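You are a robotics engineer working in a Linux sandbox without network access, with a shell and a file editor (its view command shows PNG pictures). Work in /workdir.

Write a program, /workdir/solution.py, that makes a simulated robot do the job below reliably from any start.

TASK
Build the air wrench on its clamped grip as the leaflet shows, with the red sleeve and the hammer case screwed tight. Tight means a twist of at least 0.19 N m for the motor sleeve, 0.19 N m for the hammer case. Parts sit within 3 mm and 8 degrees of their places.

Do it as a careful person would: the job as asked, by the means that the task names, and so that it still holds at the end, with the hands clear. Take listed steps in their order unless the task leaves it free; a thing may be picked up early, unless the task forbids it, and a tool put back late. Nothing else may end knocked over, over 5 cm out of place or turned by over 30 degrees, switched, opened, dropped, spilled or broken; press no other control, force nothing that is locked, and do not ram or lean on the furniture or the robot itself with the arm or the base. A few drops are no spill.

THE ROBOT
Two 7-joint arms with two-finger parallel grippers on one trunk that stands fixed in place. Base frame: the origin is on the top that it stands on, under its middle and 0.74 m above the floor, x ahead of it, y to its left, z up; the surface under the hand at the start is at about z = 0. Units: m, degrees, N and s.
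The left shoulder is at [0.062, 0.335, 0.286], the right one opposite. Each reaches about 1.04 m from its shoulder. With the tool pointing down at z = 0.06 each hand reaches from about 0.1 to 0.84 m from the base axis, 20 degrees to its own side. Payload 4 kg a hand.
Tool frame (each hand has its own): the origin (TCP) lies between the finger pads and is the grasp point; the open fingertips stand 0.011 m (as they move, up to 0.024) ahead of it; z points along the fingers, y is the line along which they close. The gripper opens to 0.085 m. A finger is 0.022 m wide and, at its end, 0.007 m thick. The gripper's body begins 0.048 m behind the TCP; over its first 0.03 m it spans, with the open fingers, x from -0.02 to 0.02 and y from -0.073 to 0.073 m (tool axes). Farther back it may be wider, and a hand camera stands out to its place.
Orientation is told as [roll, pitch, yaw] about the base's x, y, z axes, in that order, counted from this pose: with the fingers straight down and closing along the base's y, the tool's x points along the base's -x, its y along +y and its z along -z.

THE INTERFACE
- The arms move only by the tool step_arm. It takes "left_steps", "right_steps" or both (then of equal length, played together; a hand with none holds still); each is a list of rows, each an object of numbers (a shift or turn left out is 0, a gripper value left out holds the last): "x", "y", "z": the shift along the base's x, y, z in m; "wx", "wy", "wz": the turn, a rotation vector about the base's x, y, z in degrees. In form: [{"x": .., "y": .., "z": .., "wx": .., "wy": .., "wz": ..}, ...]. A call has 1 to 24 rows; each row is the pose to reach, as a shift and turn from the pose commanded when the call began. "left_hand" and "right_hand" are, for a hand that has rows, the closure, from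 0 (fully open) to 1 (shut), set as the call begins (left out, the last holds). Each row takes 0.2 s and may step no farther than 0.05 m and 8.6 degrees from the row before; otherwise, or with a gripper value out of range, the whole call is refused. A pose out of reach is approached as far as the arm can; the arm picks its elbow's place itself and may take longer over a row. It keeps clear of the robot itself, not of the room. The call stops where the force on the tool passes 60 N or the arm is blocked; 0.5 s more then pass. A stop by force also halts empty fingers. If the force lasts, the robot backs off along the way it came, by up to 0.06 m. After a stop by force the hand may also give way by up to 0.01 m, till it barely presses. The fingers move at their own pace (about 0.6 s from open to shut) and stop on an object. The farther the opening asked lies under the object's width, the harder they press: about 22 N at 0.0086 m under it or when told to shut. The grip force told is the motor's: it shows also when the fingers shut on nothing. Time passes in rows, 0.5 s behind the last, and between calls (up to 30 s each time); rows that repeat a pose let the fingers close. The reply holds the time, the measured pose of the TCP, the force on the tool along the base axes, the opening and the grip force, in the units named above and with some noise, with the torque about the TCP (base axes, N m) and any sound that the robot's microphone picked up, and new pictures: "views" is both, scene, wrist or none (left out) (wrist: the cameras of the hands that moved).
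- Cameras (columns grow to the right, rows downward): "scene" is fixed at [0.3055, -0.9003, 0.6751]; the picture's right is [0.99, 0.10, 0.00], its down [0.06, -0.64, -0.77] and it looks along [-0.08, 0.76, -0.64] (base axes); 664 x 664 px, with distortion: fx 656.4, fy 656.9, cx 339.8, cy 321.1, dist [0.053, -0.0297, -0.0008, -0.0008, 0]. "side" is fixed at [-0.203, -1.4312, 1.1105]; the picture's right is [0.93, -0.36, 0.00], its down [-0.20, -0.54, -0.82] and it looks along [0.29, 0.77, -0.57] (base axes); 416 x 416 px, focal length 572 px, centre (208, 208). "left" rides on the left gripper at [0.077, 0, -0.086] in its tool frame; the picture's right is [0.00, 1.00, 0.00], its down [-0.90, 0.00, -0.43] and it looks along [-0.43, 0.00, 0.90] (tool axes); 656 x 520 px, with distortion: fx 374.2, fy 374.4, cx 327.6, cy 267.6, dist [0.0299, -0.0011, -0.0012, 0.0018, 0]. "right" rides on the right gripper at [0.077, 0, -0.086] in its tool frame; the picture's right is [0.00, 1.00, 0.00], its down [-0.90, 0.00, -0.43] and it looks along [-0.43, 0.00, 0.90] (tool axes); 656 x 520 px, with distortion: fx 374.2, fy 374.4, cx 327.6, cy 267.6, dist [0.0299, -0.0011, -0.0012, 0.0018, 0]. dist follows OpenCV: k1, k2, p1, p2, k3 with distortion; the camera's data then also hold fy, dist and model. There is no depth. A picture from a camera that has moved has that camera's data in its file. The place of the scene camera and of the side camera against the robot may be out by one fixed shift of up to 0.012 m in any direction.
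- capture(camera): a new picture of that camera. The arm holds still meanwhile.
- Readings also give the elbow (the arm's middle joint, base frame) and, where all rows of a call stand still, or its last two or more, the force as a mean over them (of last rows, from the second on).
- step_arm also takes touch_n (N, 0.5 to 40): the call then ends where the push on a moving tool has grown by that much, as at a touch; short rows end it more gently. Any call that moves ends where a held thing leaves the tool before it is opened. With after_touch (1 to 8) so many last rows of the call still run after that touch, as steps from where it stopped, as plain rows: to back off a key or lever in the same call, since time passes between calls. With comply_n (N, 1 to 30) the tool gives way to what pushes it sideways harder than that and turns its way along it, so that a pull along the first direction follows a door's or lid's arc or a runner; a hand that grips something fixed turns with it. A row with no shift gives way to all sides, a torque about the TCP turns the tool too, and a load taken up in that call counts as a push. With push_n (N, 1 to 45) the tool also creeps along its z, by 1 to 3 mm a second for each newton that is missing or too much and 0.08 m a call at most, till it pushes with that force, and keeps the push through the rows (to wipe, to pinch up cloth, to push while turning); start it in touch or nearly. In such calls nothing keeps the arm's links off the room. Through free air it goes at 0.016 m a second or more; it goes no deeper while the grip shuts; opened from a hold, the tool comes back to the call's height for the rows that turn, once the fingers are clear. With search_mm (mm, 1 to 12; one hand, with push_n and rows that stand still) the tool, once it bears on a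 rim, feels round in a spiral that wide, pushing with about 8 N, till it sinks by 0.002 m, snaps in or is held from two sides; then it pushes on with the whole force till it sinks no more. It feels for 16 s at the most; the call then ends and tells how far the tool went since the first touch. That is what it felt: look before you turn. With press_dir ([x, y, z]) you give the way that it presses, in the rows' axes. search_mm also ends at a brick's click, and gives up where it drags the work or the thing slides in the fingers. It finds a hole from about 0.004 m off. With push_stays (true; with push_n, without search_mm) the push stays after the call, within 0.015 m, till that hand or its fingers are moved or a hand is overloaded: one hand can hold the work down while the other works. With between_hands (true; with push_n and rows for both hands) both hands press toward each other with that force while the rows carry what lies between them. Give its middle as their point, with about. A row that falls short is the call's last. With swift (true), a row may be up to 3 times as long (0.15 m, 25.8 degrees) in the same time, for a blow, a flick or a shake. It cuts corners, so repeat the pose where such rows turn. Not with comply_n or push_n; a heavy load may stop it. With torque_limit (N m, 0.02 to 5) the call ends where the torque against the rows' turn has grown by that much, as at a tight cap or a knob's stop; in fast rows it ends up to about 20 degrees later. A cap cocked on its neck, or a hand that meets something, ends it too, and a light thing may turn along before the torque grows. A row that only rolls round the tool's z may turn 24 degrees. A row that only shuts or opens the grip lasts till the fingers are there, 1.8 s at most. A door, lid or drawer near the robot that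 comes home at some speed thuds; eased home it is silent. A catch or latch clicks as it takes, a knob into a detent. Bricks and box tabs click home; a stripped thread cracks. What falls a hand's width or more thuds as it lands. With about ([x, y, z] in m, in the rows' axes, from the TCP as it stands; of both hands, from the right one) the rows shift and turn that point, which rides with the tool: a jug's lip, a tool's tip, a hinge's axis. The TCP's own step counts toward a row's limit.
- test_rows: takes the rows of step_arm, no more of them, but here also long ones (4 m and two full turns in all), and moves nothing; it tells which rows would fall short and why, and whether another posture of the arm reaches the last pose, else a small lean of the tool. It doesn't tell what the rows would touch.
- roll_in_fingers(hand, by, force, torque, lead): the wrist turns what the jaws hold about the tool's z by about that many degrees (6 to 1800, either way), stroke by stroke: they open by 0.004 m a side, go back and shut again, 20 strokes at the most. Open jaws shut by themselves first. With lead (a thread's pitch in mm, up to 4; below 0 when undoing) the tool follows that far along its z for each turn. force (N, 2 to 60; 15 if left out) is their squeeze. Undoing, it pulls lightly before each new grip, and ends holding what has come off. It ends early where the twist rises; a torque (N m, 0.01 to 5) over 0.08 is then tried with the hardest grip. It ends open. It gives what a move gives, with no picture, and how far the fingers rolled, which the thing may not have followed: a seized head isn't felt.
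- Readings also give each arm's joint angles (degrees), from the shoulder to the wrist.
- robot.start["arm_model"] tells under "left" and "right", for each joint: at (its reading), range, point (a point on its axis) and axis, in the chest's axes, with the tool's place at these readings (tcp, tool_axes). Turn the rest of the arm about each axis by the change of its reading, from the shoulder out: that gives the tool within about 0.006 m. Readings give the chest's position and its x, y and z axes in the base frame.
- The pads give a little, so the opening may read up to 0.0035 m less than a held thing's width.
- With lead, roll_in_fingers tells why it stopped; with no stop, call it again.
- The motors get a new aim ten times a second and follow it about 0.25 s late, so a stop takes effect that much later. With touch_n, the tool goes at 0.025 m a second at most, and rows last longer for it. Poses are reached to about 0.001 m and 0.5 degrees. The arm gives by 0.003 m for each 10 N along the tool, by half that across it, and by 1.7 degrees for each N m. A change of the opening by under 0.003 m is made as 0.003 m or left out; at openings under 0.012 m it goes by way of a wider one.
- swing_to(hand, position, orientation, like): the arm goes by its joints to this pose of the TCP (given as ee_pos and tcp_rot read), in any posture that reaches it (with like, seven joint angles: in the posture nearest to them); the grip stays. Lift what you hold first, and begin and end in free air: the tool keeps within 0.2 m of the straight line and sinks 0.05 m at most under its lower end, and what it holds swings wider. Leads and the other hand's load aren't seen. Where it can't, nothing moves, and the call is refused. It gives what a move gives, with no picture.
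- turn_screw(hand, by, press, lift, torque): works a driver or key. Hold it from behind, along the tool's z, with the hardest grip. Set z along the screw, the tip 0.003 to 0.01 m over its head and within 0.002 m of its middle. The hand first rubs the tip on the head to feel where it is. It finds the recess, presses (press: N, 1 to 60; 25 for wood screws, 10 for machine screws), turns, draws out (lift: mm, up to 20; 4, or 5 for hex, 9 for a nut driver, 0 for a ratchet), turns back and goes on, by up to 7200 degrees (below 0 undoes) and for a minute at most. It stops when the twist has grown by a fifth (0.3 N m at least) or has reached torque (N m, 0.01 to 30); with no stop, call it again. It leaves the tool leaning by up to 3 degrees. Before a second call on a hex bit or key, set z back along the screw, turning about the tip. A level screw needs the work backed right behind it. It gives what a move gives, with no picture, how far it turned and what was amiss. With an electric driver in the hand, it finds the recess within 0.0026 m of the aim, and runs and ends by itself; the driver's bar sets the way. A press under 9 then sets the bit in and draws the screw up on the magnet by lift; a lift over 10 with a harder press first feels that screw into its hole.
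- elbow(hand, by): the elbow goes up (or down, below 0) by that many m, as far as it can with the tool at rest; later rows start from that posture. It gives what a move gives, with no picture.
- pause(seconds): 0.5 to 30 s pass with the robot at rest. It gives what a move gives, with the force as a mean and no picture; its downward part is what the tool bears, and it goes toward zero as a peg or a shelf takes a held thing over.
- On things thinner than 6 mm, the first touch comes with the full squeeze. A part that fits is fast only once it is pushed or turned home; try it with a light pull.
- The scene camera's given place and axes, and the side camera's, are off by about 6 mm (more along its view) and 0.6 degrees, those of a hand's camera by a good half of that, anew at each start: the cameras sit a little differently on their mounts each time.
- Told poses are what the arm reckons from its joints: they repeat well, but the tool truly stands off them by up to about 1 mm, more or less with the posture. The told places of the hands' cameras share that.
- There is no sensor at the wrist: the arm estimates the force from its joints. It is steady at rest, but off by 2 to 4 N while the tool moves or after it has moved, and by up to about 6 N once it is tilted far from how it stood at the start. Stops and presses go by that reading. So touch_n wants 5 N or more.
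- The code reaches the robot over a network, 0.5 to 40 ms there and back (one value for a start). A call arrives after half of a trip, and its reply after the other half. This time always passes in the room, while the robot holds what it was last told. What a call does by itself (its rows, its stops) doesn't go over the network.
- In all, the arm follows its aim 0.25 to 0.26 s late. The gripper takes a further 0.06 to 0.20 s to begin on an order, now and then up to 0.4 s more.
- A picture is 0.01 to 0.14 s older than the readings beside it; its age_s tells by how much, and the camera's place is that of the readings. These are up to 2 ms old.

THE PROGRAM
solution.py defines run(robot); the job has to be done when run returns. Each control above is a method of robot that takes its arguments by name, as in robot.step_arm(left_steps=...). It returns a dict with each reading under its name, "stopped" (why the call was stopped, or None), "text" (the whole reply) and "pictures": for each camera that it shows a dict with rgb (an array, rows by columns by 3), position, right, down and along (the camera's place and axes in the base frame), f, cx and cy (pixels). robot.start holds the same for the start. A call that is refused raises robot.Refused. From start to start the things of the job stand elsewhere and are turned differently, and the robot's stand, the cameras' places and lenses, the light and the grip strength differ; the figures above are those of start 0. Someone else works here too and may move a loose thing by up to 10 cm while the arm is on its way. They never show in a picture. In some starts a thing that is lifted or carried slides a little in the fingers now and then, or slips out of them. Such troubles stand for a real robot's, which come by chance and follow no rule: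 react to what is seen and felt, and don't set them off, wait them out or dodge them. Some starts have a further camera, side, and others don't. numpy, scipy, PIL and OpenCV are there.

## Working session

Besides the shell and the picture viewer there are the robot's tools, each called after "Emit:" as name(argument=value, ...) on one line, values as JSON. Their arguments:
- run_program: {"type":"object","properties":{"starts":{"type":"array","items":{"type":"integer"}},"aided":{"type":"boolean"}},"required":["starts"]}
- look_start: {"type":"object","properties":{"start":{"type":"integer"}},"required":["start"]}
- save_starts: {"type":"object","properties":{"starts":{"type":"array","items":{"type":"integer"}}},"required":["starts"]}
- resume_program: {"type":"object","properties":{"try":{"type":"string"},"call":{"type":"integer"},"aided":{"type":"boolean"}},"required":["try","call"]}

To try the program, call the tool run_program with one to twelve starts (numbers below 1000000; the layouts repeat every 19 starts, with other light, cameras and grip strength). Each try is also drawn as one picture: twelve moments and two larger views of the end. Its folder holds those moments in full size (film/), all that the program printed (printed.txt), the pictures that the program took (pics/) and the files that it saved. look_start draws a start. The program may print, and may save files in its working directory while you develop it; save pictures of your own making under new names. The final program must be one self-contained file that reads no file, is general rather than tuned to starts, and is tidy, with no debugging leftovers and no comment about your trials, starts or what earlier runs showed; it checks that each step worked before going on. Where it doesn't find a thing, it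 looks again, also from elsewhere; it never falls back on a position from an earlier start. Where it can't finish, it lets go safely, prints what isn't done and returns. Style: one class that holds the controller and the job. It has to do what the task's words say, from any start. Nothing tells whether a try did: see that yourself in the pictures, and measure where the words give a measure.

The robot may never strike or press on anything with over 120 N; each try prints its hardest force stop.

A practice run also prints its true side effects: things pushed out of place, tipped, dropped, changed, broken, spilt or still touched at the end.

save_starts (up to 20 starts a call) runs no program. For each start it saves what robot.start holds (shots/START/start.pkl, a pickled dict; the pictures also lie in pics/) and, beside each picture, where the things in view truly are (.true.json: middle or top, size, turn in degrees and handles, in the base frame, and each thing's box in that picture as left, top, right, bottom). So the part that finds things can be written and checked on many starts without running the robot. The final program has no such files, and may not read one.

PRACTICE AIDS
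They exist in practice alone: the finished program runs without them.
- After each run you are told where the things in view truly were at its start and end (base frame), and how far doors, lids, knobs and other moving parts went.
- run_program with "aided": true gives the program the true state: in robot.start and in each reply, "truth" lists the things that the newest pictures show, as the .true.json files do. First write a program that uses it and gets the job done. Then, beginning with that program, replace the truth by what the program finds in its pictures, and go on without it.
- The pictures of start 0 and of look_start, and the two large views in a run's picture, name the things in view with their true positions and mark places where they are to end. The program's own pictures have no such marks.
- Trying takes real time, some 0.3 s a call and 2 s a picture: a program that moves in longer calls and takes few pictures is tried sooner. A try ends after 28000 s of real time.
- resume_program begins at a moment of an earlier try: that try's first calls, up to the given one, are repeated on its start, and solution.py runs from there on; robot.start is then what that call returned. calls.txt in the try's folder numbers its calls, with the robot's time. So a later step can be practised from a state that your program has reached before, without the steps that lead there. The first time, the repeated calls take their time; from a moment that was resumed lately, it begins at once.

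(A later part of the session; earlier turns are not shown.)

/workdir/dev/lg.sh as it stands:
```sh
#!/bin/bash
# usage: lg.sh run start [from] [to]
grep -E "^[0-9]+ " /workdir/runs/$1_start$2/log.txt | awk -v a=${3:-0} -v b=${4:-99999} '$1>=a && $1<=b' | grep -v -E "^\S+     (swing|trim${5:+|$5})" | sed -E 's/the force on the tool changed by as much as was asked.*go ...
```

```bash
cd /workdir; sed -n 255,405p src/50_job.py
```

```text
        self.parts.append(target)
        self.nudge(hand, Z * (points_of(target)[:, 2].max() + 0.005), stride=0.012)

    def put_away(self):
        """Sets what the hand holds down on the open bench."""
        held, obstacles = self.held, self.obstacles(self.heights(), self.bench)
        for way in self.stations(held.sort) + held.sort.leanings:
            for target in self.free_places(held, held.sort, way, obstacles)[:1]:
                self.set_down(target)
                return
        raise RuntimeError(f"there is no place for the {held.sort.name}")

    def rake(self, part):
        """Draws a low part that no grasp reaches out into the open; whether there was a way to."""
        low = np.ptp(points_of(part)[:, 2]) < 0.02
        shut_in = not self.picks(part, self.scene_for(part).bench, part.sort.holds, np.zeros_like)
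        shut_in = shut_in or self.force_rake(part)  #D
        stroke = low and shut_in and self.raking(part)
        if not stroke:
            return False
        hand = stroke.hand
        self.log("RAKE", part.sort.name, middle_of(part) / MM, hand, stroke.cost, stroke.way / MM, stroke.tool[:3, 3] / MM, stroke.tool[:3, 2])  #D
        self.nudge(hand, 0, opening=0)
        self.travel(hand, shifted(stroke.tool, Z * 0.03))
        self.look(hand)  #D
        self.nudge(hand, -Z * 0.036, stride=0.002, touch_n=7)
        self.log("  on", (self.pose(hand)[:3, 3] - stroke.tool[:3, 3]) / MM, np.array(self.state[hand + "_ft_force"]))  #D
        rows = self.rows(hand, self.between(self.aim[hand], shifted(self.aim[hand], stroke.way), 0.004))
        self.state = self.robot.step_arm(**{hand + "_steps": rows}, push_n=8, press_dir=[0, 0, -1])
        self.aim[hand] = self.pose(hand)
        self.log("  drawn", (self.pose(hand)[:3, 3] - stroke.tool[:3, 3]) / MM, np.array(self.state[hand + "_ft_force"]), self.state["stopped"])  #D
        self.nudge(hand, Z * 0.03, stride=0.005)
        return True

    def force_rake(self, part):  #D
        import os  #D
        return "_start12" in os.getcwd() and not upright(part) and not part.laid_out and np.ptp(points_of(part)[:, 2]) < 0.02 and sum(s.done for s in self.steps) not in self.__dict__.setdefault("raked", set())  #D
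  #D
    def choose(self, step):
        """The part to take next and how: one for this step, or else one that is in its way."""
        if self.trail is not None or not any(part.sort is step.sort for part in self.parts):
            self.seek(step.sort)
        parts = [part for part in self.parts if part.sort is step.sort]
        if not parts:
            doubted, self.phantoms = any(phantom.sort is step.sort for phantom in self.phantoms), []
            raise (InterruptedError if doubted else RuntimeError)(f"the {step.sort.name} is nowhere to be seen")
        for part in parts:  #D
            if self.force_rake(part) and self.rake(part): self.raked.add(sum(s.done for s in self.steps)); self.strike_off(part, "was raked")  #D
        options = [(part, pick) for part in parts for pick in [self.best_plan(part, step)] if pick]
        if options:
            return min(options, key=lambda option: option[0].doubt + option[1].cost)
        if self.phantoms_at(parts[0]) and not self.rake(parts[0]):
            places = np.array([middle_of(parts[0]), self.grip["left"][:3, 3]])[:, :2]
            nearness = [(norm(middle_of(part)[:2] - places, axis=1).min() - part.sort.radius, part)
                        for part in self.parts if part not in parts and not part.laid_out]
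            for distance, part in sorted(nearness, key=lambda pair: pair[0])[:4]:
                pick = distance < 0.12 and self.clearing(part)
                if pick:
                    return part, pick
        self.strike_off(parts[0], "can't be reached")

    def make_room(self):
        """Moves off a part that the growing work would shut in; whether there is none left."""
        grip = self.grip["left"]
        for part in self.parts:
            if norm((middle_of(part) - grip[:3, 3])[:2]) < 0.1 + part.sort.radius and not part.laid_out:
                last = max(k for k, step in enumerate(self.steps) if step.sort is part.sort)
                work = [(GRIP, grip)] + [(step.sort, grip @ step.seat) for step in self.steps[:last]]
                obstacles = self.obstacles(self.heights(part, work), self.bench)
                picks = self.picks(part, obstacles, part.sort.holds[:1], np.zeros_like)
                pick = (not picks or picks[0].cost > 3) and self.clearing(part)
                if pick:
                    self.carry_out(part, pick, None)
                    return False
        return True

    # ------------------------------------------------------------- building

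    def level(self):
        """How high the held part stands in the grip's frame."""
        return (inv(self.grip[self.held.hand]) @ self.pose(self.held.hand) @ self.held.T)[2, 3]

    def sight(self, view, step):
        """Measures the part that the next one goes into; how far it stands from where it was taken to be."""
        host, hand = step.host, self.held.hand
        body, T = (host.sort, self.grip[hand] @ host.seat) if host else (GRIP, self.grip[hand])
        screens = self.stack(hand, host)[not host:] + [(self.held.sort, self.pose(hand) @ self.held.T)]
        turns = step.rides and view.hand == hand
        spread = [0.001, 0.001, 0, 0, 0, 3 * turns] if view.hand == hand else [0.002, 0.002, 0.002, 0, 0, 0]
        found, match = self.fit(body, T, [view], spread, (4, 3, 2, 1.5, 1.5), screens=screens)
        self.log("  sight", match, (found[:3, 3] - T[:3, 3]) / MM, rotvec(found[:3, :3] @ T[:3, :3].T))  #D
        if match < 0.25:
            return np.zeros(3)
        for other in self.steps * turns:
            if other is host or other.rides and other.host is host:
                other.seat = spin(rotvec(found[:3, :3] @ T[:3, :3].T)[2]) @ other.seat
        return found[:3, 3] - T[:3, 3]

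    def watch(self, step, offset):
        """The other hand's view of the held part from the side, if it can get one, in the holding hand's terms."""
        holder, hand = self.held.hand, other_than(self.held.hand)
        tool = self.pose(holder)
        spot = apply(tool @ self.held.T, Z * self.held.sort.height / 3)
        tools, cost, obstacles = self.viewpoints(spot, (-55, -45, -35, 45, 55), 0.16)
        squint = 1 - abs(unit((tools @ self.mount[hand])[:, :3, 3] - spot) @ tool[:3, 1])
        apart = self.distance_to(holder, apply(tools, HAND_SKIN[::2])).min(1) > 0.104
        cost = self.strain(hand, tools, np.where(apart & (squint < 0.55), cost + 14 * squint, np.inf), obstacles, tool)
        self.log("  watch", cost.min(), squint[cost.argmin()])  #D
        if not np.isfinite(cost.min()):
            return []
        self.cross(hand, tools[cost.argmin()], 0.085 if self.width(hand) < 0.08 else None)
        view = self.look(hand)
        self.park(hand)
        view.tool = self.grip[holder] @ inv(self.grip[hand]) @ view.tool
        view.tool = shifted(view.tool, offset - self.sight(view, step))
        return [view]

    def line_up(self, step, doubtful):
        """Brings the held part over its place and measures both, in doubt from the side too; the seat's pose."""
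        held, hand = self.held, self.held.hand
        obstacles = self.obstacles(self.heights(None, self.stack("left")[:1]) * self.off_axis())
        for _ in range(3):
            cost, symmetry = self.best_seat(held, step, obstacles)
            if not np.isfinite(cost):
                break
            before, seat = held.T, self.grip[hand] @ step.seat @ symmetry
            self.travel(hand, shifted(seat, Z * (step.entry + 0.025 - step.seat[2, 3])) @ inv(held.T))
            views = [self.look(hand)]
            offset = self.sight(views[0], step)
            if doubtful or self.measure_held(views) < 0.17:
                held.T = before
                if self.measure_held(views + self.watch(step, offset)) < 0.1:
                    break
            if norm(rotvec(held.T[:3, :3] @ before[:3, :3].T)) < 8:
                return shifted(self.grip[hand] @ step.seat @ symmetry, offset)
        raise InterruptedError(f"the {held.sort.name} sits awry in the fingers")

    def feel(self, hand):
        """Presses down and feels round for the way in."""
        self.state = self.robot.step_arm(**{hand + "_steps": [{"z": 0.0}] * 3}, push_n=10, search_mm=2.5,
                                         press_dir=[0, 0, -1])
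        self.aim[hand] = self.pose(hand)
        self.log("  search", self.level() / MM, self.state["stopped"], self.state["text"][-100:])  #D
        self.check_hold()

    def feed(self, step, seat):
        """Lowers the held part into its place, feeling for the way where it meets an edge; whether it got there."""
        hand, slanting = self.held.hand, abs(self.held.T[2, 2]) < 0.9
        tool = shifted(seat, Z * (step.entry - step.seat[2, 3])) @ inv(self.held.T)
        self.move(hand, shifted(tool, Z * 0.006), 0.008)
        self.trim(hand, tool, 0.0003)
```

```bash
cd /workdir; cat src/40_plan.py
```

```text
    # ------------------------------------------------------------- planning

    def stack(self, hand, without=None):
        """The grip and what is built on it, as this hand sees their places."""
        grip = self.grip[hand]
        built = [step for step in self.steps if step.done and step is not without]
        return [(GRIP, grip)] + [(step.sort, grip @ step.seat) for step in built]

    def heights(self, without=None, work=None):
        """The map of heights, without one part; work stands in for the grip and what is built on it."""
        if work is None:
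            work = self.stack("left") if self.grip else []
        bodies = work + [(part.sort, part.T) for part in self.parts if part is not without]
        return np.maximum(self.room, relief(*(apply(T, body.skin) for body, T in bodies)))

    @staticmethod
    def obstacles(heights, floor=0.0):
        """The heights over a floor, with growing margins (mm) around them."""
        heights = heights * (heights > floor + 0.003)
        maps = {margin: grown(heights, margin * MM) for margin in (0, 2, 5, 10, 18)}
        return record(maps=maps, coarse=cv2.dilate(maps[18], np.ones((41, 41), np.uint8)), floor=floor)

    @staticmethod
    def leaning(degrees):
        """The cost of a tool that leans so far."""
        return np.where(degrees < 58, degrees / 15 + (degrees / 55) ** 4, np.inf)

    def crowding(self, tools, fingers, obstacles, sink=0.0):
        """How far each pose leans and how little room it leaves, coming from above; infinite where there is none.

        The floor may stop the fingers short of the pose by as much as sink.
        """
        floor = obstacles.floor - sink - MM
        lean = np.degrees(np.arccos(np.clip(-tools[:, 2, 2], -1, 1)))
        skew = abs(tools[:, 2, 1])
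        cost = np.where(skew < 0.52, self.leaning(lean) - 0.8 * tools[:, 2, 0] + 8 * skew, np.inf)
        for points, penalties in ((fingers, {0: np.inf, 2: 3, 5: 1.5, 10: 0.4}),
                                  (HAND_SKIN, {5: np.inf, 10: 2, 18: 0.7})):
            live = np.flatnonzero(np.isfinite(cost))
            placed = apply(tools[live], points)
            cells = cells_of(placed)
            for margin, penalty in penalties.items():
                under = obstacles.maps[margin][cells]
                least = np.where((under > 0) | (points is HAND_SKIN), under + 0.6 * margin * MM, floor)
                cost[live[(placed[..., 2] < least).any(1)]] += penalty
        return cost

    def strain(self, hand, tools, cost, obstacles, beside=None):
        """Adds how hard the arm reaches each pose, and one above it; infinite where it can't.

        The other hand stands at the pose beside, or else at rest.
        """
        idle = other_than(hand)
        other = self.links(idle, self.postures(idle, (self.rest[idle] if beside is None else beside)[None])[0])[0]
        other = np.vstack([other, self.arm[idle].shoulder + np.outer((-0.08, 0, 0.08), Z)])
        cost = cost.copy()
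        for height in (0.1, 0):
            live = np.isfinite(cost)
            if live.any():
                poses = shifted(tools[live], Z * height)
                joints, spare = self.postures(hand, poses)
                links = np.hstack([self.links(hand, joints), apply(poses, [[0.06, 0, -0.13]])])
                apart = norm(links[:, :, None] - other, axis=3).min((1, 2))
                low = (links[:, :10, 2] - 0.05 < obstacles.coarse[cells_of(links[:, :10])]).any(1)
                effort = (abs(joints[:, 6]) / 600 + np.maximum(0, 25 - spare) / 25
                          + np.maximum(0, 25 - abs(joints[:, 5])) / 12 + np.maximum(0, 0.18 - apart) * 40
                          + np.maximum(0, 0.14 - apart) * 200 * (beside is None))
                cost[live] += np.where((spare < 4) | (apart < 0.12) | low, np.inf, effort)
        return cost

    @staticmethod
    def way_out(tools):
        """The steepest direction in which the jaws come off a part."""
        return unit(Z - tools[..., :3, 1] * tools[..., 2:3, 1])

    def tools_for(self, part, T, grip, chosen, floor):
        """Tool poses for some grasps of a hold, with the fingertips over the floor; and which of them grip well."""
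        tip = fingertip(grip.width)
        tools = T @ frame(grip.centre, grip.R[chosen])
        along = np.clip(grip.grasps[chosen, 2] * MM + np.clip(tools[:, 2, 0] / 0.7, -1, 1) * 0.006, -0.0085, 0.0085)
        tools = tools @ frame(np.c_[along, 0 * along, 0 * along + grip.depth - tip])
        lowest = (tools[:, 2, 3] + tip * tools[:, 2, 2] - 0.011 * abs(tools[:, 2, 0])
                  - (grip.width / 2 + 0.014) * abs(tools[:, 2, 1]))
        out = self.way_out(tools)
        tools = shifted(tools, out * (np.maximum(0, floor + 0.0008 - lowest) / out[:, 2].clip(0.1))[:, None])
        centre = apply(inv(tools), apply(T, grip.centre)[None])[:, 0]
        bite = np.minimum(tip - centre[:, 2], 0.011 - abs(centre[:, 0]))
        body = np.vstack([finger_skin(grip.width + 0.006, grip.width)[::2], HAND_SKIN[HAND_SKIN[:, 2] > -0.065]])
        fouls = inside(part.sort.tubes, apply(inv(T) @ tools, body)).any(1)
        return tools, (bite > -0.0005) & ~fouls

    def picks(self, part, obstacles, holds, penalty):
        """The ways to take a part, the easiest first; penalty tells the extra cost of each pitch."""
        sort, found = part.sort, []
        poses = [part.T] + [end_for_end(sort, part.T)] * (sort.reversible and not part.sure)
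        for T, grip in product(poses, holds):
            extra = penalty(abs(grip.grasps[:, 1])) + abs(grip.grasps[:, 2]) / 6
            chosen = np.flatnonzero(np.isfinite(extra) & (T[2, :3] @ grip.R[..., 2].T < -0.54)
                                    & (abs(T[2, :3] @ grip.R[..., 1].T) < 0.52))
            if not len(chosen):
                continue
            tools, sound = self.tools_for(part, T, grip, chosen, points_of(part)[:, 2].min())
            openings = np.clip(grip.width + np.array([0.013, 0.008, 0.0045]), 0.013, 0.085)
            costs = np.array([self.crowding(tools, finger_skin(opening, grip.width), obstacles) + tightness
                              for opening, tightness in zip(openings, (0, 0.8, 2))])
            overhang = norm((apply(T, grip.centre) - middle_of(part))[:2]) / 0.008
            base = np.where(sound, costs.min(0) + extra[chosen] + overhang, np.inf)
            for hand in HANDS:
                cost = self.strain(hand, tools, base, obstacles) + self.reluctance(hand)
                for failed_hand, R in part.failures:
                    cost += 4 * (failed_hand == hand) * (np.einsum("nij,ij->n", tools[:, :3, :3], R) > 2.8)
                found += [record(hand=hand, T=inv(tools[k]) @ T, offset=inv(part.T) @ tools[k], hold=grip,
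                                 grasp=grip.grasps[chosen[k]], opening=openings[costs[:, k].argmin()],
                                 cost=cost[k], sure=part.sure, target=None) for k in np.flatnonzero(np.isfinite(cost))]
        return sorted(found, key=lambda pick: pick.cost)

    def best_seat(self, held, step, obstacles):
        """Of the turns in which a held part may go in, the easiest: its cost and the turn."""
        turns = spin(np.arange(0, 360, step.sort.period or 10))
        local = shifted(step.seat, Z * (step.free - step.seat[2, 3])) @ turns @ inv(held.T)
        across = np.degrees(np.arccos(np.clip(abs(local[:, 0, 1]), 0, 1)))
        fits = (across < step.across + 3) & (norm(local[:, :2, 3], axis=1) >= step.outside)
        tools = self.grip[held.hand] @ local
        width = held.hold.width
        cost = self.crowding(tools, finger_skin(width + 0.008, width), obstacles) + across / 30 * (step.across < 90)
        cost = self.strain(held.hand, tools, np.where(fits, cost, np.inf), obstacles)
        return cost.min(), turns[cost.argmin()]

    def direct_pick(self, part, step, scene):
        """The easiest pick from which the part can go straight in, if there is one."""
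        seats, best = {}, record(cost=np.inf)
        for pick in self.picks(part, scene.bench, step.sort.holds[:1],
                               lambda pitch: np.where(np.isin(pitch, step.pitches), 0, np.inf)):
            if pick.cost < best.cost and not (step.lead and pick.grasp[2]):
                key = pick.hand, pick.grasp[0] % (step.sort.period or 10), *pick.grasp[1:]
                if key not in seats:
                    seats[key] = self.best_seat(pick, step, scene.grip)[0]
                pick.cost += seats[key]
                best = min(best, pick, key=lambda option: option.cost)
        return best if np.isfinite(best.cost) else None

    def free_places(self, held, sort, way, obstacles):
        """Poses in which a held part can be set down on the open bench, the easiest first.

        A squat part that is held at a slant may be let go a little over the bench.
        """
        hand, width = held.hand, held.hold.width
        room = cv2.distanceTransform((obstacles.maps[0] == 0).astype(np.uint8), cv2.DIST_L2, 3) * CELL
        spots = np.mgrid[0.12:0.56:0.02, -0.46:0.47:0.02].reshape(2, -1).T
        room = room[cells_of(spots)] - norm(apply(way.T, sort.skin)[:, :2], axis=1).max()
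        reach, to_work = (norm(spots - point[:2], axis=1) for point in (self.arm[hand].shoulder, self.grip[hand][:, 3]))
        merit = (30 * np.minimum(room, 0.07) - 6 * np.maximum(abs(reach - 0.42), 0.08) - 3 * abs(to_work - 0.17)
                 - 10 * np.maximum(0, 0.24 - spots[:, 0]))
        merit[(room < 0.012) | (to_work < 0.11)] = -np.inf
        rolled = way.T @ spin(np.arange(0, 360, 360 if way.ring else 5 if sort.rolls else 90))
        skews = abs((rolled @ inv(held.T))[:, 2, 1])
        rolled = rolled[skews < skews.min() + 0.02]
        rolled = shifted(rolled, -np.outer(apply(rolled, sort.skin)[..., 2].min(1), Z))
        poses, merits = [], []
        while len(merits) < 8 and np.isfinite(merit.max()):
            spot = spots[merit.argmax()]
            poses.append(np.vstack([frame([*spot, self.bench]) @ spin(yaw) @ rolled for yaw in range(0, 360, 20)]))
            merits.append(np.full(len(poses[-1]), merit.max()))
            merit[norm(spots - spot, axis=1) < 0.07] = -np.inf
        if not poses:
            return []
        poses = np.vstack(poses)
        tools = poses @ inv(held.T)
        sink = 0.009 * (bool(way.ring) and sort.height < 1.5 * sort.radius)
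        cost = self.crowding(tools, finger_skin(min(0.085, width + 0.008), width), obstacles, sink)
        cost = self.strain(hand, tools, cost - np.concatenate(merits), obstacles)
        return [loose_part(sort, poses[k], laid_out=True, sure=held.sure)
                for k in np.argsort(cost) if np.isfinite(cost[k])]

    @staticmethod
    def stations(sort):
        """The ways in which a part is set down, from the nearest to its seat to the farthest."""
        return [min(ways, key=lambda way: way.tilt) for tilt in (0, 90, 180)
                for ways in [[way for way in sort.ways if abs(way.tilt - tilt) < 30]] if ways]

    def transfer(self, part, way, scene, sequel):
        """A pick that takes a part to rest in this way on the open bench, where its sequel is easiest."""
        tried = set()
        for pick in self.picks(part, scene.bench, part.sort.holds, lambda pitch: self.leaning(abs(pitch - way.tilt))):
            key = pick.hand, pick.hold.identity, pick.grasp[1]
            if len(tried) < 8 and key not in tried:
                tried.add(key)
                least = np.inf
                for rank, target in enumerate(self.free_places(pick, part.sort, way, scene.open)[:40:5]):
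                    following = sequel(target) if least > 3 + 0.3 * rank else None
                    if following and following.cost + 0.3 * rank < least:
                        least, pick.target = following.cost + 0.3 * rank, target
                if pick.target:
                    return pick
        return None

    def plan(self, part, step, scene, stops):
        """A pick after which the part goes in with so many stops on the bench; its target is the first stop."""
        if not stops:
            return self.direct_pick(part, step, scene)
        later = record(bench=scene.open, open=scene.open, grip=scene.grip)
        return self.transfer(part, self.stations(part.sort)[stops - 1], scene,
                             lambda target: self.plan(target, step, later, stops - 1))

    def scene_for(self, part):
        heights = self.heights(part)
        return record(bench=self.obstacles(heights, points_of(part)[:, 2].min()),
                      open=self.obstacles(heights, self.bench),
                      grip=self.obstacles(self.heights(part, self.stack("left")[:1]) * self.off_axis()))

    def off_axis(self):
        """The map's cells that the work doesn't cover."""
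        return 1 - around(self.grip["left"][:3, 3], 0.033)

    def best_plan(self, part, step):
        """The plan with the fewest stops, unless one more stop is much easier."""
        scene, best = self.scene_for(part), None
        easy = (0, 7 if step.pitches == (0,) else 12, 15, 18)
        for stops in range(len(self.stations(part.sort)) + 1):
            if best and (best.cost < easy[stops] or part.laid_out and len(part.failures) < 2):
                break
            pick = self.plan(part, step, scene, stops)
            if pick:
                pick.cost += 3 * stops
                best = pick if not best or pick.cost < best.cost else best
        return best

    def clearing(self, part):
        """A pick that takes a part out of the way, if there is one."""
        scene = self.scene_for(part)
        picks = (self.transfer(part, way, scene, lambda _: record(cost=0)) for way in self.stations(part.sort))
        return next(filter(None, picks), None)

    def raking(self, part):
        """The easiest stroke by which the shut fingertips draw a low part out into the open, if there is one."""
        points, scene, fingers = points_of(part)[::5], self.scene_for(part), finger_skin(0, 0)
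        leans = np.vstack([turn(Y, (0, -6, 6, -20, 20)), turn(X, (-12, 12, -28, 28))])
        spots = apply(part.T, np.outer((0.5, 0.2, 0.8), Z * part.sort.height))
        tools = np.vstack([frame(spot, turn(Z, yaw) @ leans @ DOWN) @ frame(edge - Z * fingertip(0))
                           for spot in spots for yaw in range(0, 360, 15)
                           for edge in (X * 0.01, -X * 0.01, Y * 0.006, -Y * 0.006)])
        start = self.crowding(tools, fingers, scene.bench) + np.repeat((0, 1, 1), len(tools) // 3)
        strokes = []
        for hand in HANDS:
            reach = self.strain(hand, tools, start, scene.bench)
            best = np.argsort(reach)[:30]
            for way in turn(Z, np.arange(0, 360, 20)) @ (X * 0.05):
                path = np.outer(np.linspace(0.1, 1, 7), way)
                cost = (reach[best] + 60 * (scene.bench.maps[0][cells_of(points + path[:, None])] > 0).mean()
                        + 8 * (scene.open.maps[18][cells_of(points + way)] > 0).mean()
                        + np.mean([self.crowding(shifted(tools[best], by), fingers, scene.bench) for by in path], 0))
                strokes.append(record(hand=hand, tool=tools[best[cost.argmin()]], way=way, cost=cost.min()))
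        return min((stroke for stroke in strokes if stroke.cost < 40), key=lambda stroke: stroke.cost, default=None)
```

```bash
cd /workdir/dev; ./lg.sh 020 1201 100 1300 | cut -c1-200 | head -150
```

```text
107     look 15
107   seen bearing 0.35 [0.3 -0.1] 
107   wider bearing 0.35 [0.4 -0.1] 
107   wider bearing 0.35 [0.4 -0.1] 
109   at [-0.3 0.3 0.2] False False
110   shut 28.10 [0.4 -0.1 0.3] [1.3 0.0 0.5]
117     look 16
117   sight 0.70 [0.3 0.2] 
117   held 0.35 1
120   in True 37.00 want 36.50 [0.0 -0.1] [0.4 0.2]
124     look 17
125     look 18
125   check 0.38 -1.00 else 0.35 4.00 colour True
125 PICK bronze plate 0.00 [449.0 -353.3 5.4] right 52.00 [180.0 0.0] 1.25 65.00 None
137     look 19
137   seen bronze plate 0.10 [-0.9 1.2] [0.0 0.0 10.1]
137   wider bronze plate 0.14 [2.3 -11.5] [0.0 0.0 18.5]
137   wider bronze plate 0.10 [-0.9 1.2] [0.0 0.0 10.1]
137 MISHAP the bronze plate is not where it was
140 SEEK ['bronze plate'] [449.0 -353.3]
146     look 20
150     look 21
159     look 22
159 SEEK ['bronze plate'] [480.0 -430.0]
186     look 23
191     look 24
199     look 25
199 SEEK ['bronze plate'] [480.0 -260.0]
229     look 26
233     look 27
241     look 28
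241   FOUND bronze plate 0.24 0.54080236 [465.8 -318.2 25.3] 90.01
241 PICK bronze plate 90.01 [465.8 -318.2 25.3] right 52.00 [220.0 -90.0] 7.59 65.00 [220.0 200.0 25.3]
274     look 29
274   seen bronze plate 0.13 [3.9 -0.2] [5.0 1.0 6.9]
274   wider bronze plate 0.14 [6.2 -14.6] [2.1 0.4 8.0]
274   wider bronze plate 0.13 [3.5 2.3] [22.5 2.5]
274 MISHAP the bronze plate is not where it was
276 SEEK ['bronze plate'] [465.8 -318.2]
279     look 30
284     look 31
292     look 32
292 SEEK ['bronze plate'] [480.0 -260.0]
323     look 33
328     look 34
336     look 35
336   FOUND bronze plate 0.24 0.53946364 [466.1 -318.8 25.3] 90.03
336 PICK bronze plate 90.03 [466.1 -318.8 25.3] right 52.00 [220.0 -90.0] 7.50 65.00 [220.0 200.0 25.3]
371     look 36
371   seen bronze plate 0.12 [-0.1 -3.0] [60.7 4.1 -6.3]
371   wider bronze plate 0.11 [2.6 -15.9] [71.3 3.9 -7.3]
371   wider bronze plate 0.12 [-0.4 -2.6] [65.2 4.3 -6.2]
374   at [-0.2 -0.4 -0.4] False False
375   shut 0.00 [-0.1 0.1 -0.1] [-0.5 -0.2 2.1]
375 MISHAP the bronze plate is not between the fingers
378 SEEK ['bronze plate'] [465.9 -321.1]
382     look 37
386     look 38
394     look 39
394 SEEK ['bronze plate'] [480.0 -260.0]
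427     look 40
431     look 41
439     look 42
439 SEEK ['bronze plate'] [480.0 -430.0]
474     look 43
479     look 44
487     look 45
487 SEEK ['bronze plate'] [310.0 -260.0]
517     look 46
522     look 47
530     look 48
530 SEEK ['bronze plate'] [310.0 -430.0]
564     look 49
568     look 50
577     look 51
577 SEEK ['bronze plate'] [650.0 -260.0]
593     look 52
606     look 53
608     look 54
608   FOUND bronze plate 0.43 0.4768389 [479.2 -319.6 23.0] 125.52
608 PICK bronze plate 125.52 [479.2 -319.6 23.0] right 52.00 [90.0 105.0] 9.90 65.00 [440.0 40.0 25.3]
639     look 55
639   seen bronze plate 0.32 [2.2 -0.0] [0.0 0.0 1.6]
639   wider bronze plate 0.21 [-12.8 -1.5] [0.0 -0.0 1.6]
639   wider bronze plate 0.33 [2.6 -2.3] [0.0 0.0 1.6]
642   at [-0.3 -0.1 0.2] False False
643   shut 0.00 [0.4 -0.2 0.2] [-0.4 -0.2 0.8]
643 MISHAP the bronze plate is not between the fingers
646 SEEK ['bronze plate'] [481.5 -319.5]
650     look 56
654     look 57
662     look 58
662 SEEK ['bronze plate'] [480.0 -260.0]
693     look 59
697     look 60
706     look 61
706 SEEK ['bronze plate'] [480.0 -430.0]
740     look 62
745     look 63
753     look 64
753 SEEK ['bronze plate'] [650.0 -260.0]
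791     look 65
803     look 66
806     look 67
806   FOUND bronze plate 0.43 0.48126283 [479.2 -319.0 22.8] 125.42
806 PICK bronze plate 125.42 [479.2 -319.0 22.8] right 52.00 [100.0 105.0] 9.91 65.00 [440.0 40.0 25.3]
837     look 68
837   seen bronze plate 0.33 [2.8 -2.1] [0.0 -0.0 1.9]
837   wider bronze plate 0.21 [-11.7 -5.8] [0.0 -0.0 1.5]
837   wider bronze plate 0.33 [3.4 -4.6] [0.0 -0.0 1.9]
840   at [0.7 0.1 -0.2] False False
842   shut 0.00 [0.2 0.1 -0.6] [-1.4 -0.5 0.9]
842 MISHAP the bronze plate is not between the fingers
844 SEEK ['bronze plate'] [482.0 -320.9]
848     look 69
853     look 70
861     look 71
861 SEEK ['bronze plate'] [480.0 -260.0]
891     look 72
896     look 73
904     look 74
904 SEEK ['bronze plate'] [480.0 -430.0]
938     look 75
942     look 76
950     look 77
950   FOUND bronze plate 0.23 0.5988235 [458.5 -367.2 25.3] 89.99
950 PICK bronze plate 89.99 [458.5 -367.2 25.3] left 52.00 [300.0 -35.0] 10.96 65.00 [480.0 240.0 5.4]
989     look 78
989   seen bronze plate 0.08 [-4.3 -4.1] [2.1 -25.4 -9.1]
989   wider bronze plate 0.14 [14.2 -8.3] [-20.6 65.1 14.5]
989   wider bronze plate 0.04 [-3.6 -1.3] [7.4 -45.3 -0.0]
989 MISHAP the bronze plate is not where it was
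992 SEEK ['bronze plate'] [458.5 -367.2]
1001     look 79
1005     look 80
1014     look 81
1014   FOUND bronze plate 0.22 0.64317954 [454.2 -368.3 25.3] 90.00
1014 PICK bronze plate 90.00 [454.2 -368.3 25.3] left 52.00 [300.0 -40.0] 10.62 65.00 [480.0 240.0 5.4]
1049     look 82
1049   seen bronze plate 0.09 [6.6 -3.6] [-14.8 61.5 8.4]
1049   wider bronze plate 0.12 [5.5 -13.1] [1.4 -10.9 -3.4]
1049   wider bronze plate 0.05 [1.7 2.6] [10.4 -67.0 -0.0]
1049 MISHAP the bronze plate is not where it was
1052 SEEK ['bronze plate'] [454.2 -368.3]
1059     look 83
1063     look 84
1072     look 85
1072   FOUND bronze plate 0.22 0.62458247 [413.0 -213.5 25.1] 110.78
1072 PICK bronze plate 110.78 [413.0 -213.5 25.1] right 52.00 [90.0 105.0] 9.65 65.00 [220.0 200.0 25.3]
1101     look 86
```

```bash
cd /workdir/dev; ./lg.sh 020 1201 1100 1500 | cut -c1-200 | head -70; python3 rv.py 20 1201 19 20 21 22; cat rv.py; ls ../runs/020_start1201; cat ../runs/020_start1201/printed.txt | head -40
```

```text
1101     look 86
1101   seen bronze plate 0.03 [1.5 -1.2] [0.0 -0.0 -8.7]
1101   wider bronze plate 0.11 [-12.3 2.0] [-0.0 0.0 -0.1]
1101   wider bronze plate 0.05 [4.6 2.7] 
1101 MISHAP the bronze plate is not where it was
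1103 SEEK ['bronze plate'] [413.0 -213.5]
1106     look 87
1110     look 88
1118     look 89
1118 SEEK ['bronze plate'] [480.0 -260.0]
1153     look 90
1158     look 91
1166     look 92
1166 SEEK ['bronze plate'] [310.0 -260.0]
1200     look 93
1205     look 94
1213     look 95
1213 SEEK ['bronze plate'] [480.0 -90.0]
1247     look 96
1251     look 97
1260     look 98
1260   FOUND bronze plate 0.58 0.5519942 [414.9 8.3 5.4] 0.00
1260 PICK bronze plate 0.00 [414.9 8.3 5.4] right 52.00 [180.0 0.0] 0.65 65.00 None
1269     look 99
1269   seen bronze plate 0.57 [0.2 0.1] [0.0 0.0 -0.1]
1269   wider bronze plate 0.57 [0.2 0.1] [0.0 0.0 -0.1]
1274   at [-0.0 -0.7 0.1] False False
1275   shut 52.00 [0.6 -0.4 0.2] [-0.1 0.7 1.0]
1278 DRILL bronze plate
1280 LOST bronze plate 0.00 [401.1 37.3 81.2]
1280 MISHAP the bronze plate is not in the fingers
1283 SEEK ['bronze plate'] [401.1 37.3]
1285     look 100
1290     look 101
1298     look 102
1298   FOUND bronze plate 0.61 0.53704226 [415.5 8.6 5.4] 0.00
1298 PICK bronze plate 0.00 [415.5 8.6 5.4] right 52.00 [180.0 0.0] 0.65 65.00 None
1307     look 103
1307   seen bronze plate 0.58 [-0.2 -0.1] [0.0 0.0 0.1]
1307   wider bronze plate 0.57 [-0.1 -0.1] [0.0 0.0 0.1]
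1309   at [0.1 -0.1 -0.0] False False
1311   shut 52.00 [-0.2 0.1 0.1] [-2.1 1.0 -0.1]
1317     look 104
1317   sight 0.80 [-0.0 -0.1] 
1317   held 0.52 1
1326   in True 40.59 want 40.50 [-0.0 -0.3] [-1.0 2.4 -1.8]
1330     look 105
1331     look 106
1331   check 0.53 0.00 else 0.46 4.00 colour True
1331 PICK rotor 0.00 [254.1 -473.6 40.4] right 12.00 [160.0 0.0] 1.10 25.00 None
1337     look 107
1337   seen rotor 0.46 [-0.2 -0.1] 
1337   wider rotor 0.46 [-0.2 -0.1] [0.0 0.0 -0.0]
1342   at [0.1 0.3 -0.2] False False
1343   shut 12.10 [-0.0 0.4] [-0.5 -0.2 0.6]
1352     look 108
1352   sight 0.71 [-0.5 0.4] 
1352   held 0.49 1
1358   in True 39.89 want 40.30 [-0.3 -0.3] [-0.7 -1.1 -0.6]
1361     look 109
1362     look 110
1362   check 0.52 0.00 else 0.41 4.00 colour True
1362 PICK cylinder 0.00 [258.9 87.3 19.4] right 52.00 [180.0 0.0] 0.27 65.00 None
1366     look 111
1366   seen cylinder 0.51 [-0.2 0.8] [0.0 0.0 1.1]
1366   wider cylinder 0.51 [-0.2 0.8] [0.0 0.0 1.1]
1370   at [0.4 -0.3 -0.0] False False
1372   shut 52.00 [-0.3 -0.1 0.3] [0.9 0.6 -1.1]
1381     look 112
1381   sight 0.72 [-1.0 0.4] 
from dimfit import *
KN={k.name:k for k in KINDS}
def load(run,st,ns=None):
    out={}
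    with open(f'/workdir/runs/{run:03d}_start{st}/views.pkl','rb') as f:
        while True:
            try: d=pickle.load(f)
            except Exception: break
            if ns is None or d['n'] in ns: out[d['n']]=d
    return out
def view(d):
    b=mk(); b.mount=d['mount']; b.grip=d['grip']; b.bench=d['bench']; rgb=cv2.imdecode(d['jpg'],1)
    v=b.make_view(dict(rgb=rgb,f=d['focal'][0],fy=d['focal'][1],cx=d['centre'][0],cy=d['centre'][1],dist=d['dist']),d['hand'],d['tool'],d['width'],STAND); v.soft=rgb
    return b,v
def part(d,name,near=None):
    c=[p for p in d['parts'] if p[0]==name]; return min(c,key=lambda p:norm(p[2][:3,3]-d['tool'][:3,3]))
if __name__=='__main__':
    run,st=int(sys.argv[1]),int(sys.argv[2]); ns=list(map(int,sys.argv[3:])); D=load(run,st,ns)
    grid([view(D[n])[1].soft for n in ns],n=3 if len(ns)!=4 else 2,s=1 if len(ns)<5 else .8)
def seen_views(run,st,name,key='seen'):
    L=open(f'/workdir/runs/{run:03d}_start{st}/log.txt').read().split('\n'); ns=[int(L[k-1].split()[-1]) for k,l in enumerate(L) if f'  {key} {name}' in l]
    return list(load(run,st,ns).values())
def bake(d):
    b,v=view(d); v.tool0=v.tool; v.tool=v.tool@d['mount'][d['hand']]@inv(N0); return v
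calls.txt
film
film.png
log.txt
pics
printed.txt
solution.py
views.pkl
Trying again: the bronze plate is not where it was
Trying again: the bronze plate is not where it was
Trying again: the bronze plate is not between the fingers
Trying again: the bronze plate is not between the fingers
Trying again: the bronze plate is not between the fingers
Trying again: the bronze plate is not where it was
Trying again: the bronze plate is not where it was
Trying again: the bronze plate is not where it was
Trying again: the bronze plate is not in the fingers
Trying again: the vane is not in the fingers
Trying again: the vane was raked
Trying again: the vane was raked
Trying again: the vane was raked
Trying again: the vane was raked
Trying again: the vane was raked
Trying again: the vane was raked
Trying again: the vane is not in the fingers
Trying again: the alloy plate is not in the fingers
Trying again: the thread doesn't take the sleeve
Trying again: the anvil is not in the fingers
Trying again: the case is not in the fingers
Trying again: the anvil stood out of line
```

View /workdir/my/a.png

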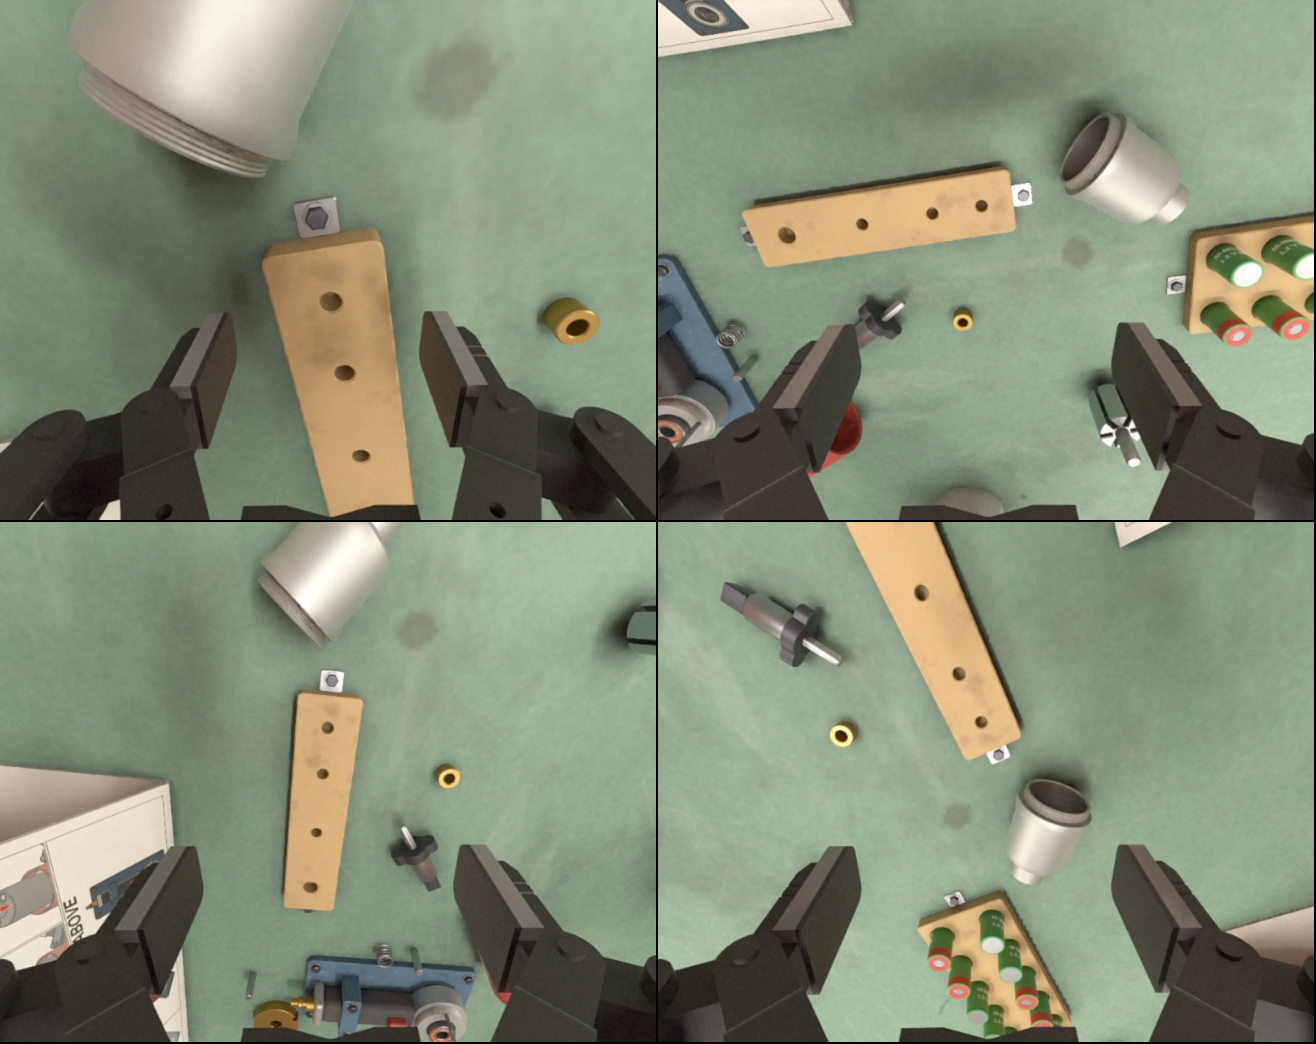

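```bash
cd /workdir/dev; ./lg.sh 020 1201 0 106 | cut -c1-200 | grep -v "look\|swing"; cat ../src/32_find.py
```

```text
37 stock ['pin']
67 calibrated right [252.9 -74.8 0.6] [-0.0 -0.0 8.9] 0.18
90 calibrated left [253.2 -75.6 0.4] [-0.0 0.0 9.1] 0.20
90 glare 0.06 0.03
90 stock []
90 PICK bearing 0.00 [341.6 19.0 4.4] left 28.00 [110.0 0.0] 0.53 41.00 None
    # ------------------------------------------------------- finding things

    @staticmethod
    def labels(view):
        """The material of each pixel, judged against the bench's own colour in this picture."""
        if view.labels is None:
            level = np.log(view.soft.astype(np.float32) + 4)
            colour = level[..., ::2] - level[..., 1:2]
            some = colour[::4, ::4][view.clear[::4, ::4] > 0]
            green = -some.sum(1)
            bench = np.median(some[green >= np.percentile(green, 75)], 0)
            for _ in range(5):
                distance = norm(some - bench, axis=1)
                bench = np.median(some[distance <= max(0.08, distance.min())], 0)
            red, blue = (colour - bench).transpose(2, 0, 1)
            view.labels = np.argmin([(red - a) ** 2 + (blue - b) ** 2 for a, b in MATERIALS.values()],
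                                    0).astype(np.uint8)
        return view.labels

    def material(self, view, names):
        return np.array([name in names for name in MATERIALS], np.uint8)[self.labels(view)]

    def from_above(self, view, images, z):
        """Pictures laid onto the map of the bench, as if all they show were at this height."""
        rows, columns = ((np.arange(n // 8) * 8 + 3.5) * CELL for n in MAP_SHAPE)
        grid = np.stack(np.broadcast_arrays(rows[:, None] + MAP_ORIGIN[0], columns + MAP_ORIGIN[1], z), -1)
        uv = cv2.resize(self.project(view, grid).clip(-2000, 2000).astype(np.float32), MAP_SHAPE[::-1])
        return [sample(image.astype(np.float32), uv) for image in images]

    def coverage(self, views, names, z):
        """On the map: the share of the views that show these materials there, and how many views."""
        shown, seen = sum(
            np.array(self.from_above(view, [self.material(view, names) & view.clear, view.clear], z))
            * (0.2 if view.hand == self.dazzled and "bench" not in names else 1) for view in views)
        return shown / (seen + 0.1), seen

    @staticmethod
    def stencils(sort, way):
        """For each heading: weights on the map's cells, for the part's patch and against its border."""
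        reach = math.ceil((norm(apply(way.T, sort.skin)[:, :2], axis=1).max() + 0.008) / CELL)
        radius = np.hypot(*np.mgrid[-reach:reach + 1, -reach:reach + 1]) * CELL / MM
        if way.ring:
            outer, inner = way.ring
            patch = (radius <= outer) & (radius >= inner)
            border = (radius > outer + 2) & (radius < outer + 7) | (radius < inner - 3)
            yield 0, patch / patch.sum() - 0.8 * border / border.sum()
            return
        for heading in range(0, 360, 15):
            patch = np.zeros(radius.shape, np.uint8)
            cells = np.round(apply(spin(heading) @ way.T, sort.skin * [0.85, 0.85, 1]) / CELL).astype(int)
            patch[cells[:, 0] + reach, cells[:, 1] + reach] = 1
            border = grown(patch, 0.008) - grown(patch, 0.002)
            yield heading, patch / patch.sum() - 0.6 * border / border.sum()

    def patches(self, views, sort, way, floor, allowed, count):
        """Poses on a floor at which a part's coloured patch stands out, the likeliest first."""
        if not allowed.any():
            return []
        share = self.coverage(views, way.material.split(), floor + way.level)[0].astype(np.float32)
        merit, headings = np.zeros(MAP_SHAPE, np.float32), np.zeros(MAP_SHAPE)
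        for heading, stencil in self.stencils(sort, way):
            match = cv2.filter2D(share, -1, stencil) * allowed
            headings[match > merit] = heading
            merit = np.maximum(merit, match)
        found = []
        while len(found) < count and merit.max() > 0.2:
            cell = np.unravel_index(merit.argmax(), merit.shape)
            spot = frame([*(MAP_ORIGIN + np.array(cell) * CELL), floor])
            found.append(loose_part(sort, spot @ spin(headings[cell]) @ way.T, merit=merit[cell]))
            cv2.circle(merit, (int(cell[1]), int(cell[0])), len(stencil) // 2, 0, -1)
        return found

    def views_of(self, views, point):
        """The three nearest views that show a point."""
        showing = [view for view in views
                   if sample(view.clear, self.project(view, point)[None, None], cv2.INTER_NEAREST)[0, 0]]
        return sorted(showing, key=lambda view: norm(self.camera(view)[:3, 3] - point))[:3]

    def in_rack(self, part):
        return part.sort is VANE and part.T[2, 2] > 0.98 and part.T[2, 3] < 0.01 and self.wood[cells_of(part.T[:3, 3])]

    def across_rack(self, point):
        """The heading of the slots of the rack at a point: square to its length."""
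        racks = cv2.connectedComponents(self.wood)[1]
        cells = np.argwhere(racks == racks[cells_of(point)])
        return bearing_of(np.linalg.eigh(np.cov(cells.T))[1][:, 0])

    def screens_for(self, part):
        """What may hide a part: the work, and the rack that a vane stands in."""
        screens = self.stack("left")
        if self.in_rack(part):
            screens.append((record(tubes=[tube(100, -10, RACK / MM)]), frame([*part.T[:2, 3], 0])))
        return screens

    def settle(self, part, views, span, turns, loose=False):
        """Fits a part's place, heading and roll, and if loose its height and lean; the pose and its score."""
        sort, screens = part.sort, self.screens_for(part)
        trials = [self.align(sort, turned(part.T, turn(Z, degrees), middle_of(part)), views, span,
                             max(span / 12, 0.4 * MM), screens) for degrees in turns]
        T = max(trials, key=lambda trial: trial[1])[0]
        rolls = bool(sort.period and sort.rolls and abs(T[2, 2]) < 0.3)
        if rolls:
            trials = [self.align(sort, T @ spin(degrees), views, 0.0012, 0.0004, screens)
                      for degrees in wrap(np.arange(30) * sort.period / 30, sort.period)]
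            T = max(trials, key=lambda trial: trial[1])[0]
        spread = [0.003, 0.003, 0.002 * loose, 5 * (loose or rolls), 5 * loose, 5 * (len(turns) > 1)]
        T, _ = self.fit(sort, T, views, spread, axes=turn(Z, bearing_of(T[:3, 2])), screens=screens)
        return T, self.score(sort, T, views, screens)

    @staticmethod
    def turns_for(part, within, either_end=False):
        """The turns about the vertical to try for a part whose heading is known within so many degrees."""
        if not upright(part):
            turns = np.arange(0, 360, 4 if part.sort.height > 0.035 else 9)
            return turns[abs(wrap(turns, 180 if either_end else 360)) <= within]
        turns = np.unique(np.arange(-9, 9) * part.sort.period / 18)
        return turns[abs(turns) <= within]

    def work(self):
        """Points all over the grip and what is built on it, and the level of its top."""
        points = np.vstack([apply(T, body.skin) for body, T in self.stack("left")])
        return points, np.percentile(relief(points)[around(self.grip["left"][:3, 3], 0.02) > 0], 60)

    def floors(self, sort, way, everywhere):
        """The levels on which a part may rest, each with its area of the map."""
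        points, top = self.work()
        work = relief(points)
        floors = [(self.bench, (self.room == 0) & (work == 0))]
        if way in sort.leanings:
            floors = [(self.bench, (self.room < 0.03) & (work < 0.02))]
        if sort is VANE and way.ring:
            floors.insert(0, (self.bench + 0.003, self.wood))
        if not everywhere:
            return floors[:1]
        return floors + [(self.bench + RACK, grown(self.wood, 0.004)), (top, around(self.grip["left"][:3, 3], 0.025)),
                         (self.bench + 0.007, (work > 0) & (work < 0.009))]

    def candidates(self, sort, ways, within, views, area, count, everywhere):
        """Parts of a sort as they may rest in an area, each fitted and scored."""
        found = []
        for way in ways:
            loose, span = way in sort.leanings, 0.006 + 0.1 * sort.height * (not way.ring)
            for floor, allowed in self.floors(sort, way, everywhere):
                for part in self.patches(views, sort, way, floor, area * allowed, count):
                    showing = self.views_of(views, middle_of(part))
                    if len(showing) > everywhere:
                        turns = self.turns_for(part, 90 if way.ring else within, either_end=True)
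                        if self.in_rack(part):
                            part.T, turns = part.T @ spin(self.across_rack(part.T[:3, 3])), [0]
                        part.T, score = self.settle(part, showing, span, turns, loose)
                        part.score = score - 0.05 * loose
                        part.doubt = 40 * max(0, 0.33 - part.score) * everywhere
                        if floor > 0.03 or not self.in_work(part):
                            found.append(part)
        return found

    def in_work(self, part):
        """Whether much of a part would lie within the grip or what is built on it."""
        points = points_of(part)[::5]
        return np.any([inside(body.tubes, apply(inv(T), points)) for body, T in self.stack("left")], 0).mean() > 0.25

    def find_grip(self, views):
        """The grip's pose, from its blue plate and then from its edges."""
        blue = (self.coverage(views, ["blue"], 0.007)[0] > 0.5).astype(np.uint8)
        best = (None, 0.12)
        for blob in cv2.findContours(grown(blue, 0.006), cv2.RETR_EXTERNAL, cv2.CHAIN_APPROX_SIMPLE)[0]:
            box = cv2.boxPoints(cv2.minAreaRect(blob))[:, ::-1] * CELL + MAP_ORIGIN
            short, long = sorted((box[1] - box[0], box[2] - box[1]), key=norm)
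            if norm(short) > 0.07 and 0.13 < norm(long) < 0.3:
                for end, degrees in product((0, 180), range(-6, 7)):
                    T = frame([*box.mean(0), 0.001]) @ spin(bearing_of(long) + end) @ frame([-0.052, 0, 0])
                    trial = self.align(GRIP, T @ spin(degrees), self.views_of(views, T[:3, 3]), 0.02, 0.001)
                    best = max(best, trial, key=lambda pair: pair[1])
        return best[0]

    def map_room(self, views):
        """Heights of all that isn't a part of the job: racks, walls, and bulky or unseen things."""
        share, seen = self.coverage(views, ["bench"], 0.005)
        taken = share * seen < 0.5
        taken[grown(relief(apply(self.grip["left"], GRIP.skin)) > 0, 0.012) > 0] = False
        for points in map(points_of, self.parts):
            taken[grown(relief(points) > 0, 0.012 + 0.25 * points[:, 2].max()) > 0] = False
        wood = opened(self.coverage(views, ["wood"], RACK)[0] > 0.5, 0.002)
        self.wood = opened(1 - opened(1 - wood, 0.014), 0.012)
        for part in self.parts:
            if part.sort is BRONZE:
                self.wood[around(middle_of(part), 0.029) > 0] = 0
        self.wood = opened(self.wood, 0.01)
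        steel = (self.coverage(views, STEEL.split(), 0.004)[0] > 0.4) & (relief(*map(points_of, self.parts)) == 0)
        self.clips = np.insert(np.argwhere(steel & grown(self.wood, 0.024)) * CELL + MAP_ORIGIN, 2, 0.004, axis=1)
        large = grown(opened(taken, 0.05), 0.03) & taken
        stocked = grown(opened(self.wood, 0.036), 0.004)
        wall = opened(self.coverage(views, ["wall"], 0.0)[0] > 0.5, 0.012) & (large | stocked)
        far = MAP_ORIGIN[0] + CELL * np.arange(MAP_SHAPE[0])[:, None] > 0.45
        behind_foot = cv2.dilate(np.cumsum(large * far, 0, np.float32), np.ones((1, 31), np.uint8))
        slope = 0.03 + 1.8 * CELL * np.maximum(cv2.distanceTransform(large, cv2.DIST_L2, 3), behind_foot)
        self.room = np.max([0.012 * (opened(taken, 0.002) & grown(self.wood, 0.02)), RACK * self.wood,
                            0.08 * grown(stocked, 0.01), large * np.minimum(slope, 0.3), wall]
                           + [around(ball, ball[3]) * (ball[2] + ball[3]) for ball in STAND], 0).astype(np.float32)

    def mask_known(self, view):
        """Blanks the racks' clips, the known parts and the work but for its top, lest they pass for a missing part."""
        work, top = self.work()
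        off_axis = norm((work - self.grip["left"][:3, 3])[:, :2], axis=1) > 0.032
        flank = (work[:, 2] > 0.008) & (off_axis | (work[:, 2] < top - 0.004))
        points = np.vstack([self.clips, work[flank], *map(points_of, self.parts)])[::2]
        uv = np.round(self.project(view, points[self.in_sight(view, points, self.stack("left"))])).astype(int)
        columns, rows = uv[((uv >= 0) & (uv < view.clear.shape[::-1])).all(1)].T
        known = np.zeros_like(view.clear)
        known[rows, columns] = 1
        view.clear[cv2.dilate(known, np.ones((7, 7), np.uint8)) > 0] = 0

    def wanted(self):
        """The sorts that are still to be built in and whose place isn't known."""
        sorts = [step.sort for step in self.steps if not step.done]
        for part in self.parts + [self.held] * bool(self.held):
            if part.sort in sorts:
                sorts.remove(part.sort)
        return sorts

    def phantoms_at(self, part):
        """The parts of this sort that were struck off at about this place."""
        return [other for other in self.phantoms
                if other.sort is part.sort and norm(middle_of(other) - middle_of(part)) < 0.01]

    def admit(self, found, least):
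        """Adds those candidates to the parts that are wanted, well borne out, and not in another's place."""
        for part in sorted(found, key=lambda part: -part.score - 0.3 * part.merit):
            refuted = sum(1 + (abs(phantom.T[:3, 2] @ part.T[:3, 2]) > 0.98) for phantom in self.phantoms_at(part)) > 3
            if (part.sort in self.wanted() and part.score > least and part.merit > 0.3 and not refuted
                    and not any(overlap(part, other) for other in self.parts)):
                self.parts.append(part)
                if self.trail is not None: self.log("  FOUND", part.sort.name, part.score, part.merit, middle_of(part) / MM, math.degrees(math.acos(np.clip(part.T[2, 2], -1, 1))))  #D

    def find_parts(self, views, area, tumbled=False):
        """Looks for the wanted sorts in an area: as they usually rest, or in every way if they may have tumbled."""
        area = area * (grown(self.room, 0.004) < 0.03)
        for view in views * tumbled:
            self.mask_known(view)
        for sort in KINDS:
            found = []
            rounds = [(sort.usual, 12, 0.26), (sort.usual, 90, 0.19)]
            if tumbled:
                rounds = [(sort.ways, 90, 0.33), (sort.leanings, 20 if sort.height > 2 * sort.radius else 90, 0.22)]
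            for ways, within, least in rounds:
                if sort in self.wanted():
                    free = area * (relief(*map(points_of, self.parts)) == 0)
                    count = self.wanted().count(sort) + (1 if sort.radius > 0.015 or tumbled else 4)
                    found += self.candidates(sort, ways, within, views, free, count, tumbled)
                    self.admit(found, least)
```

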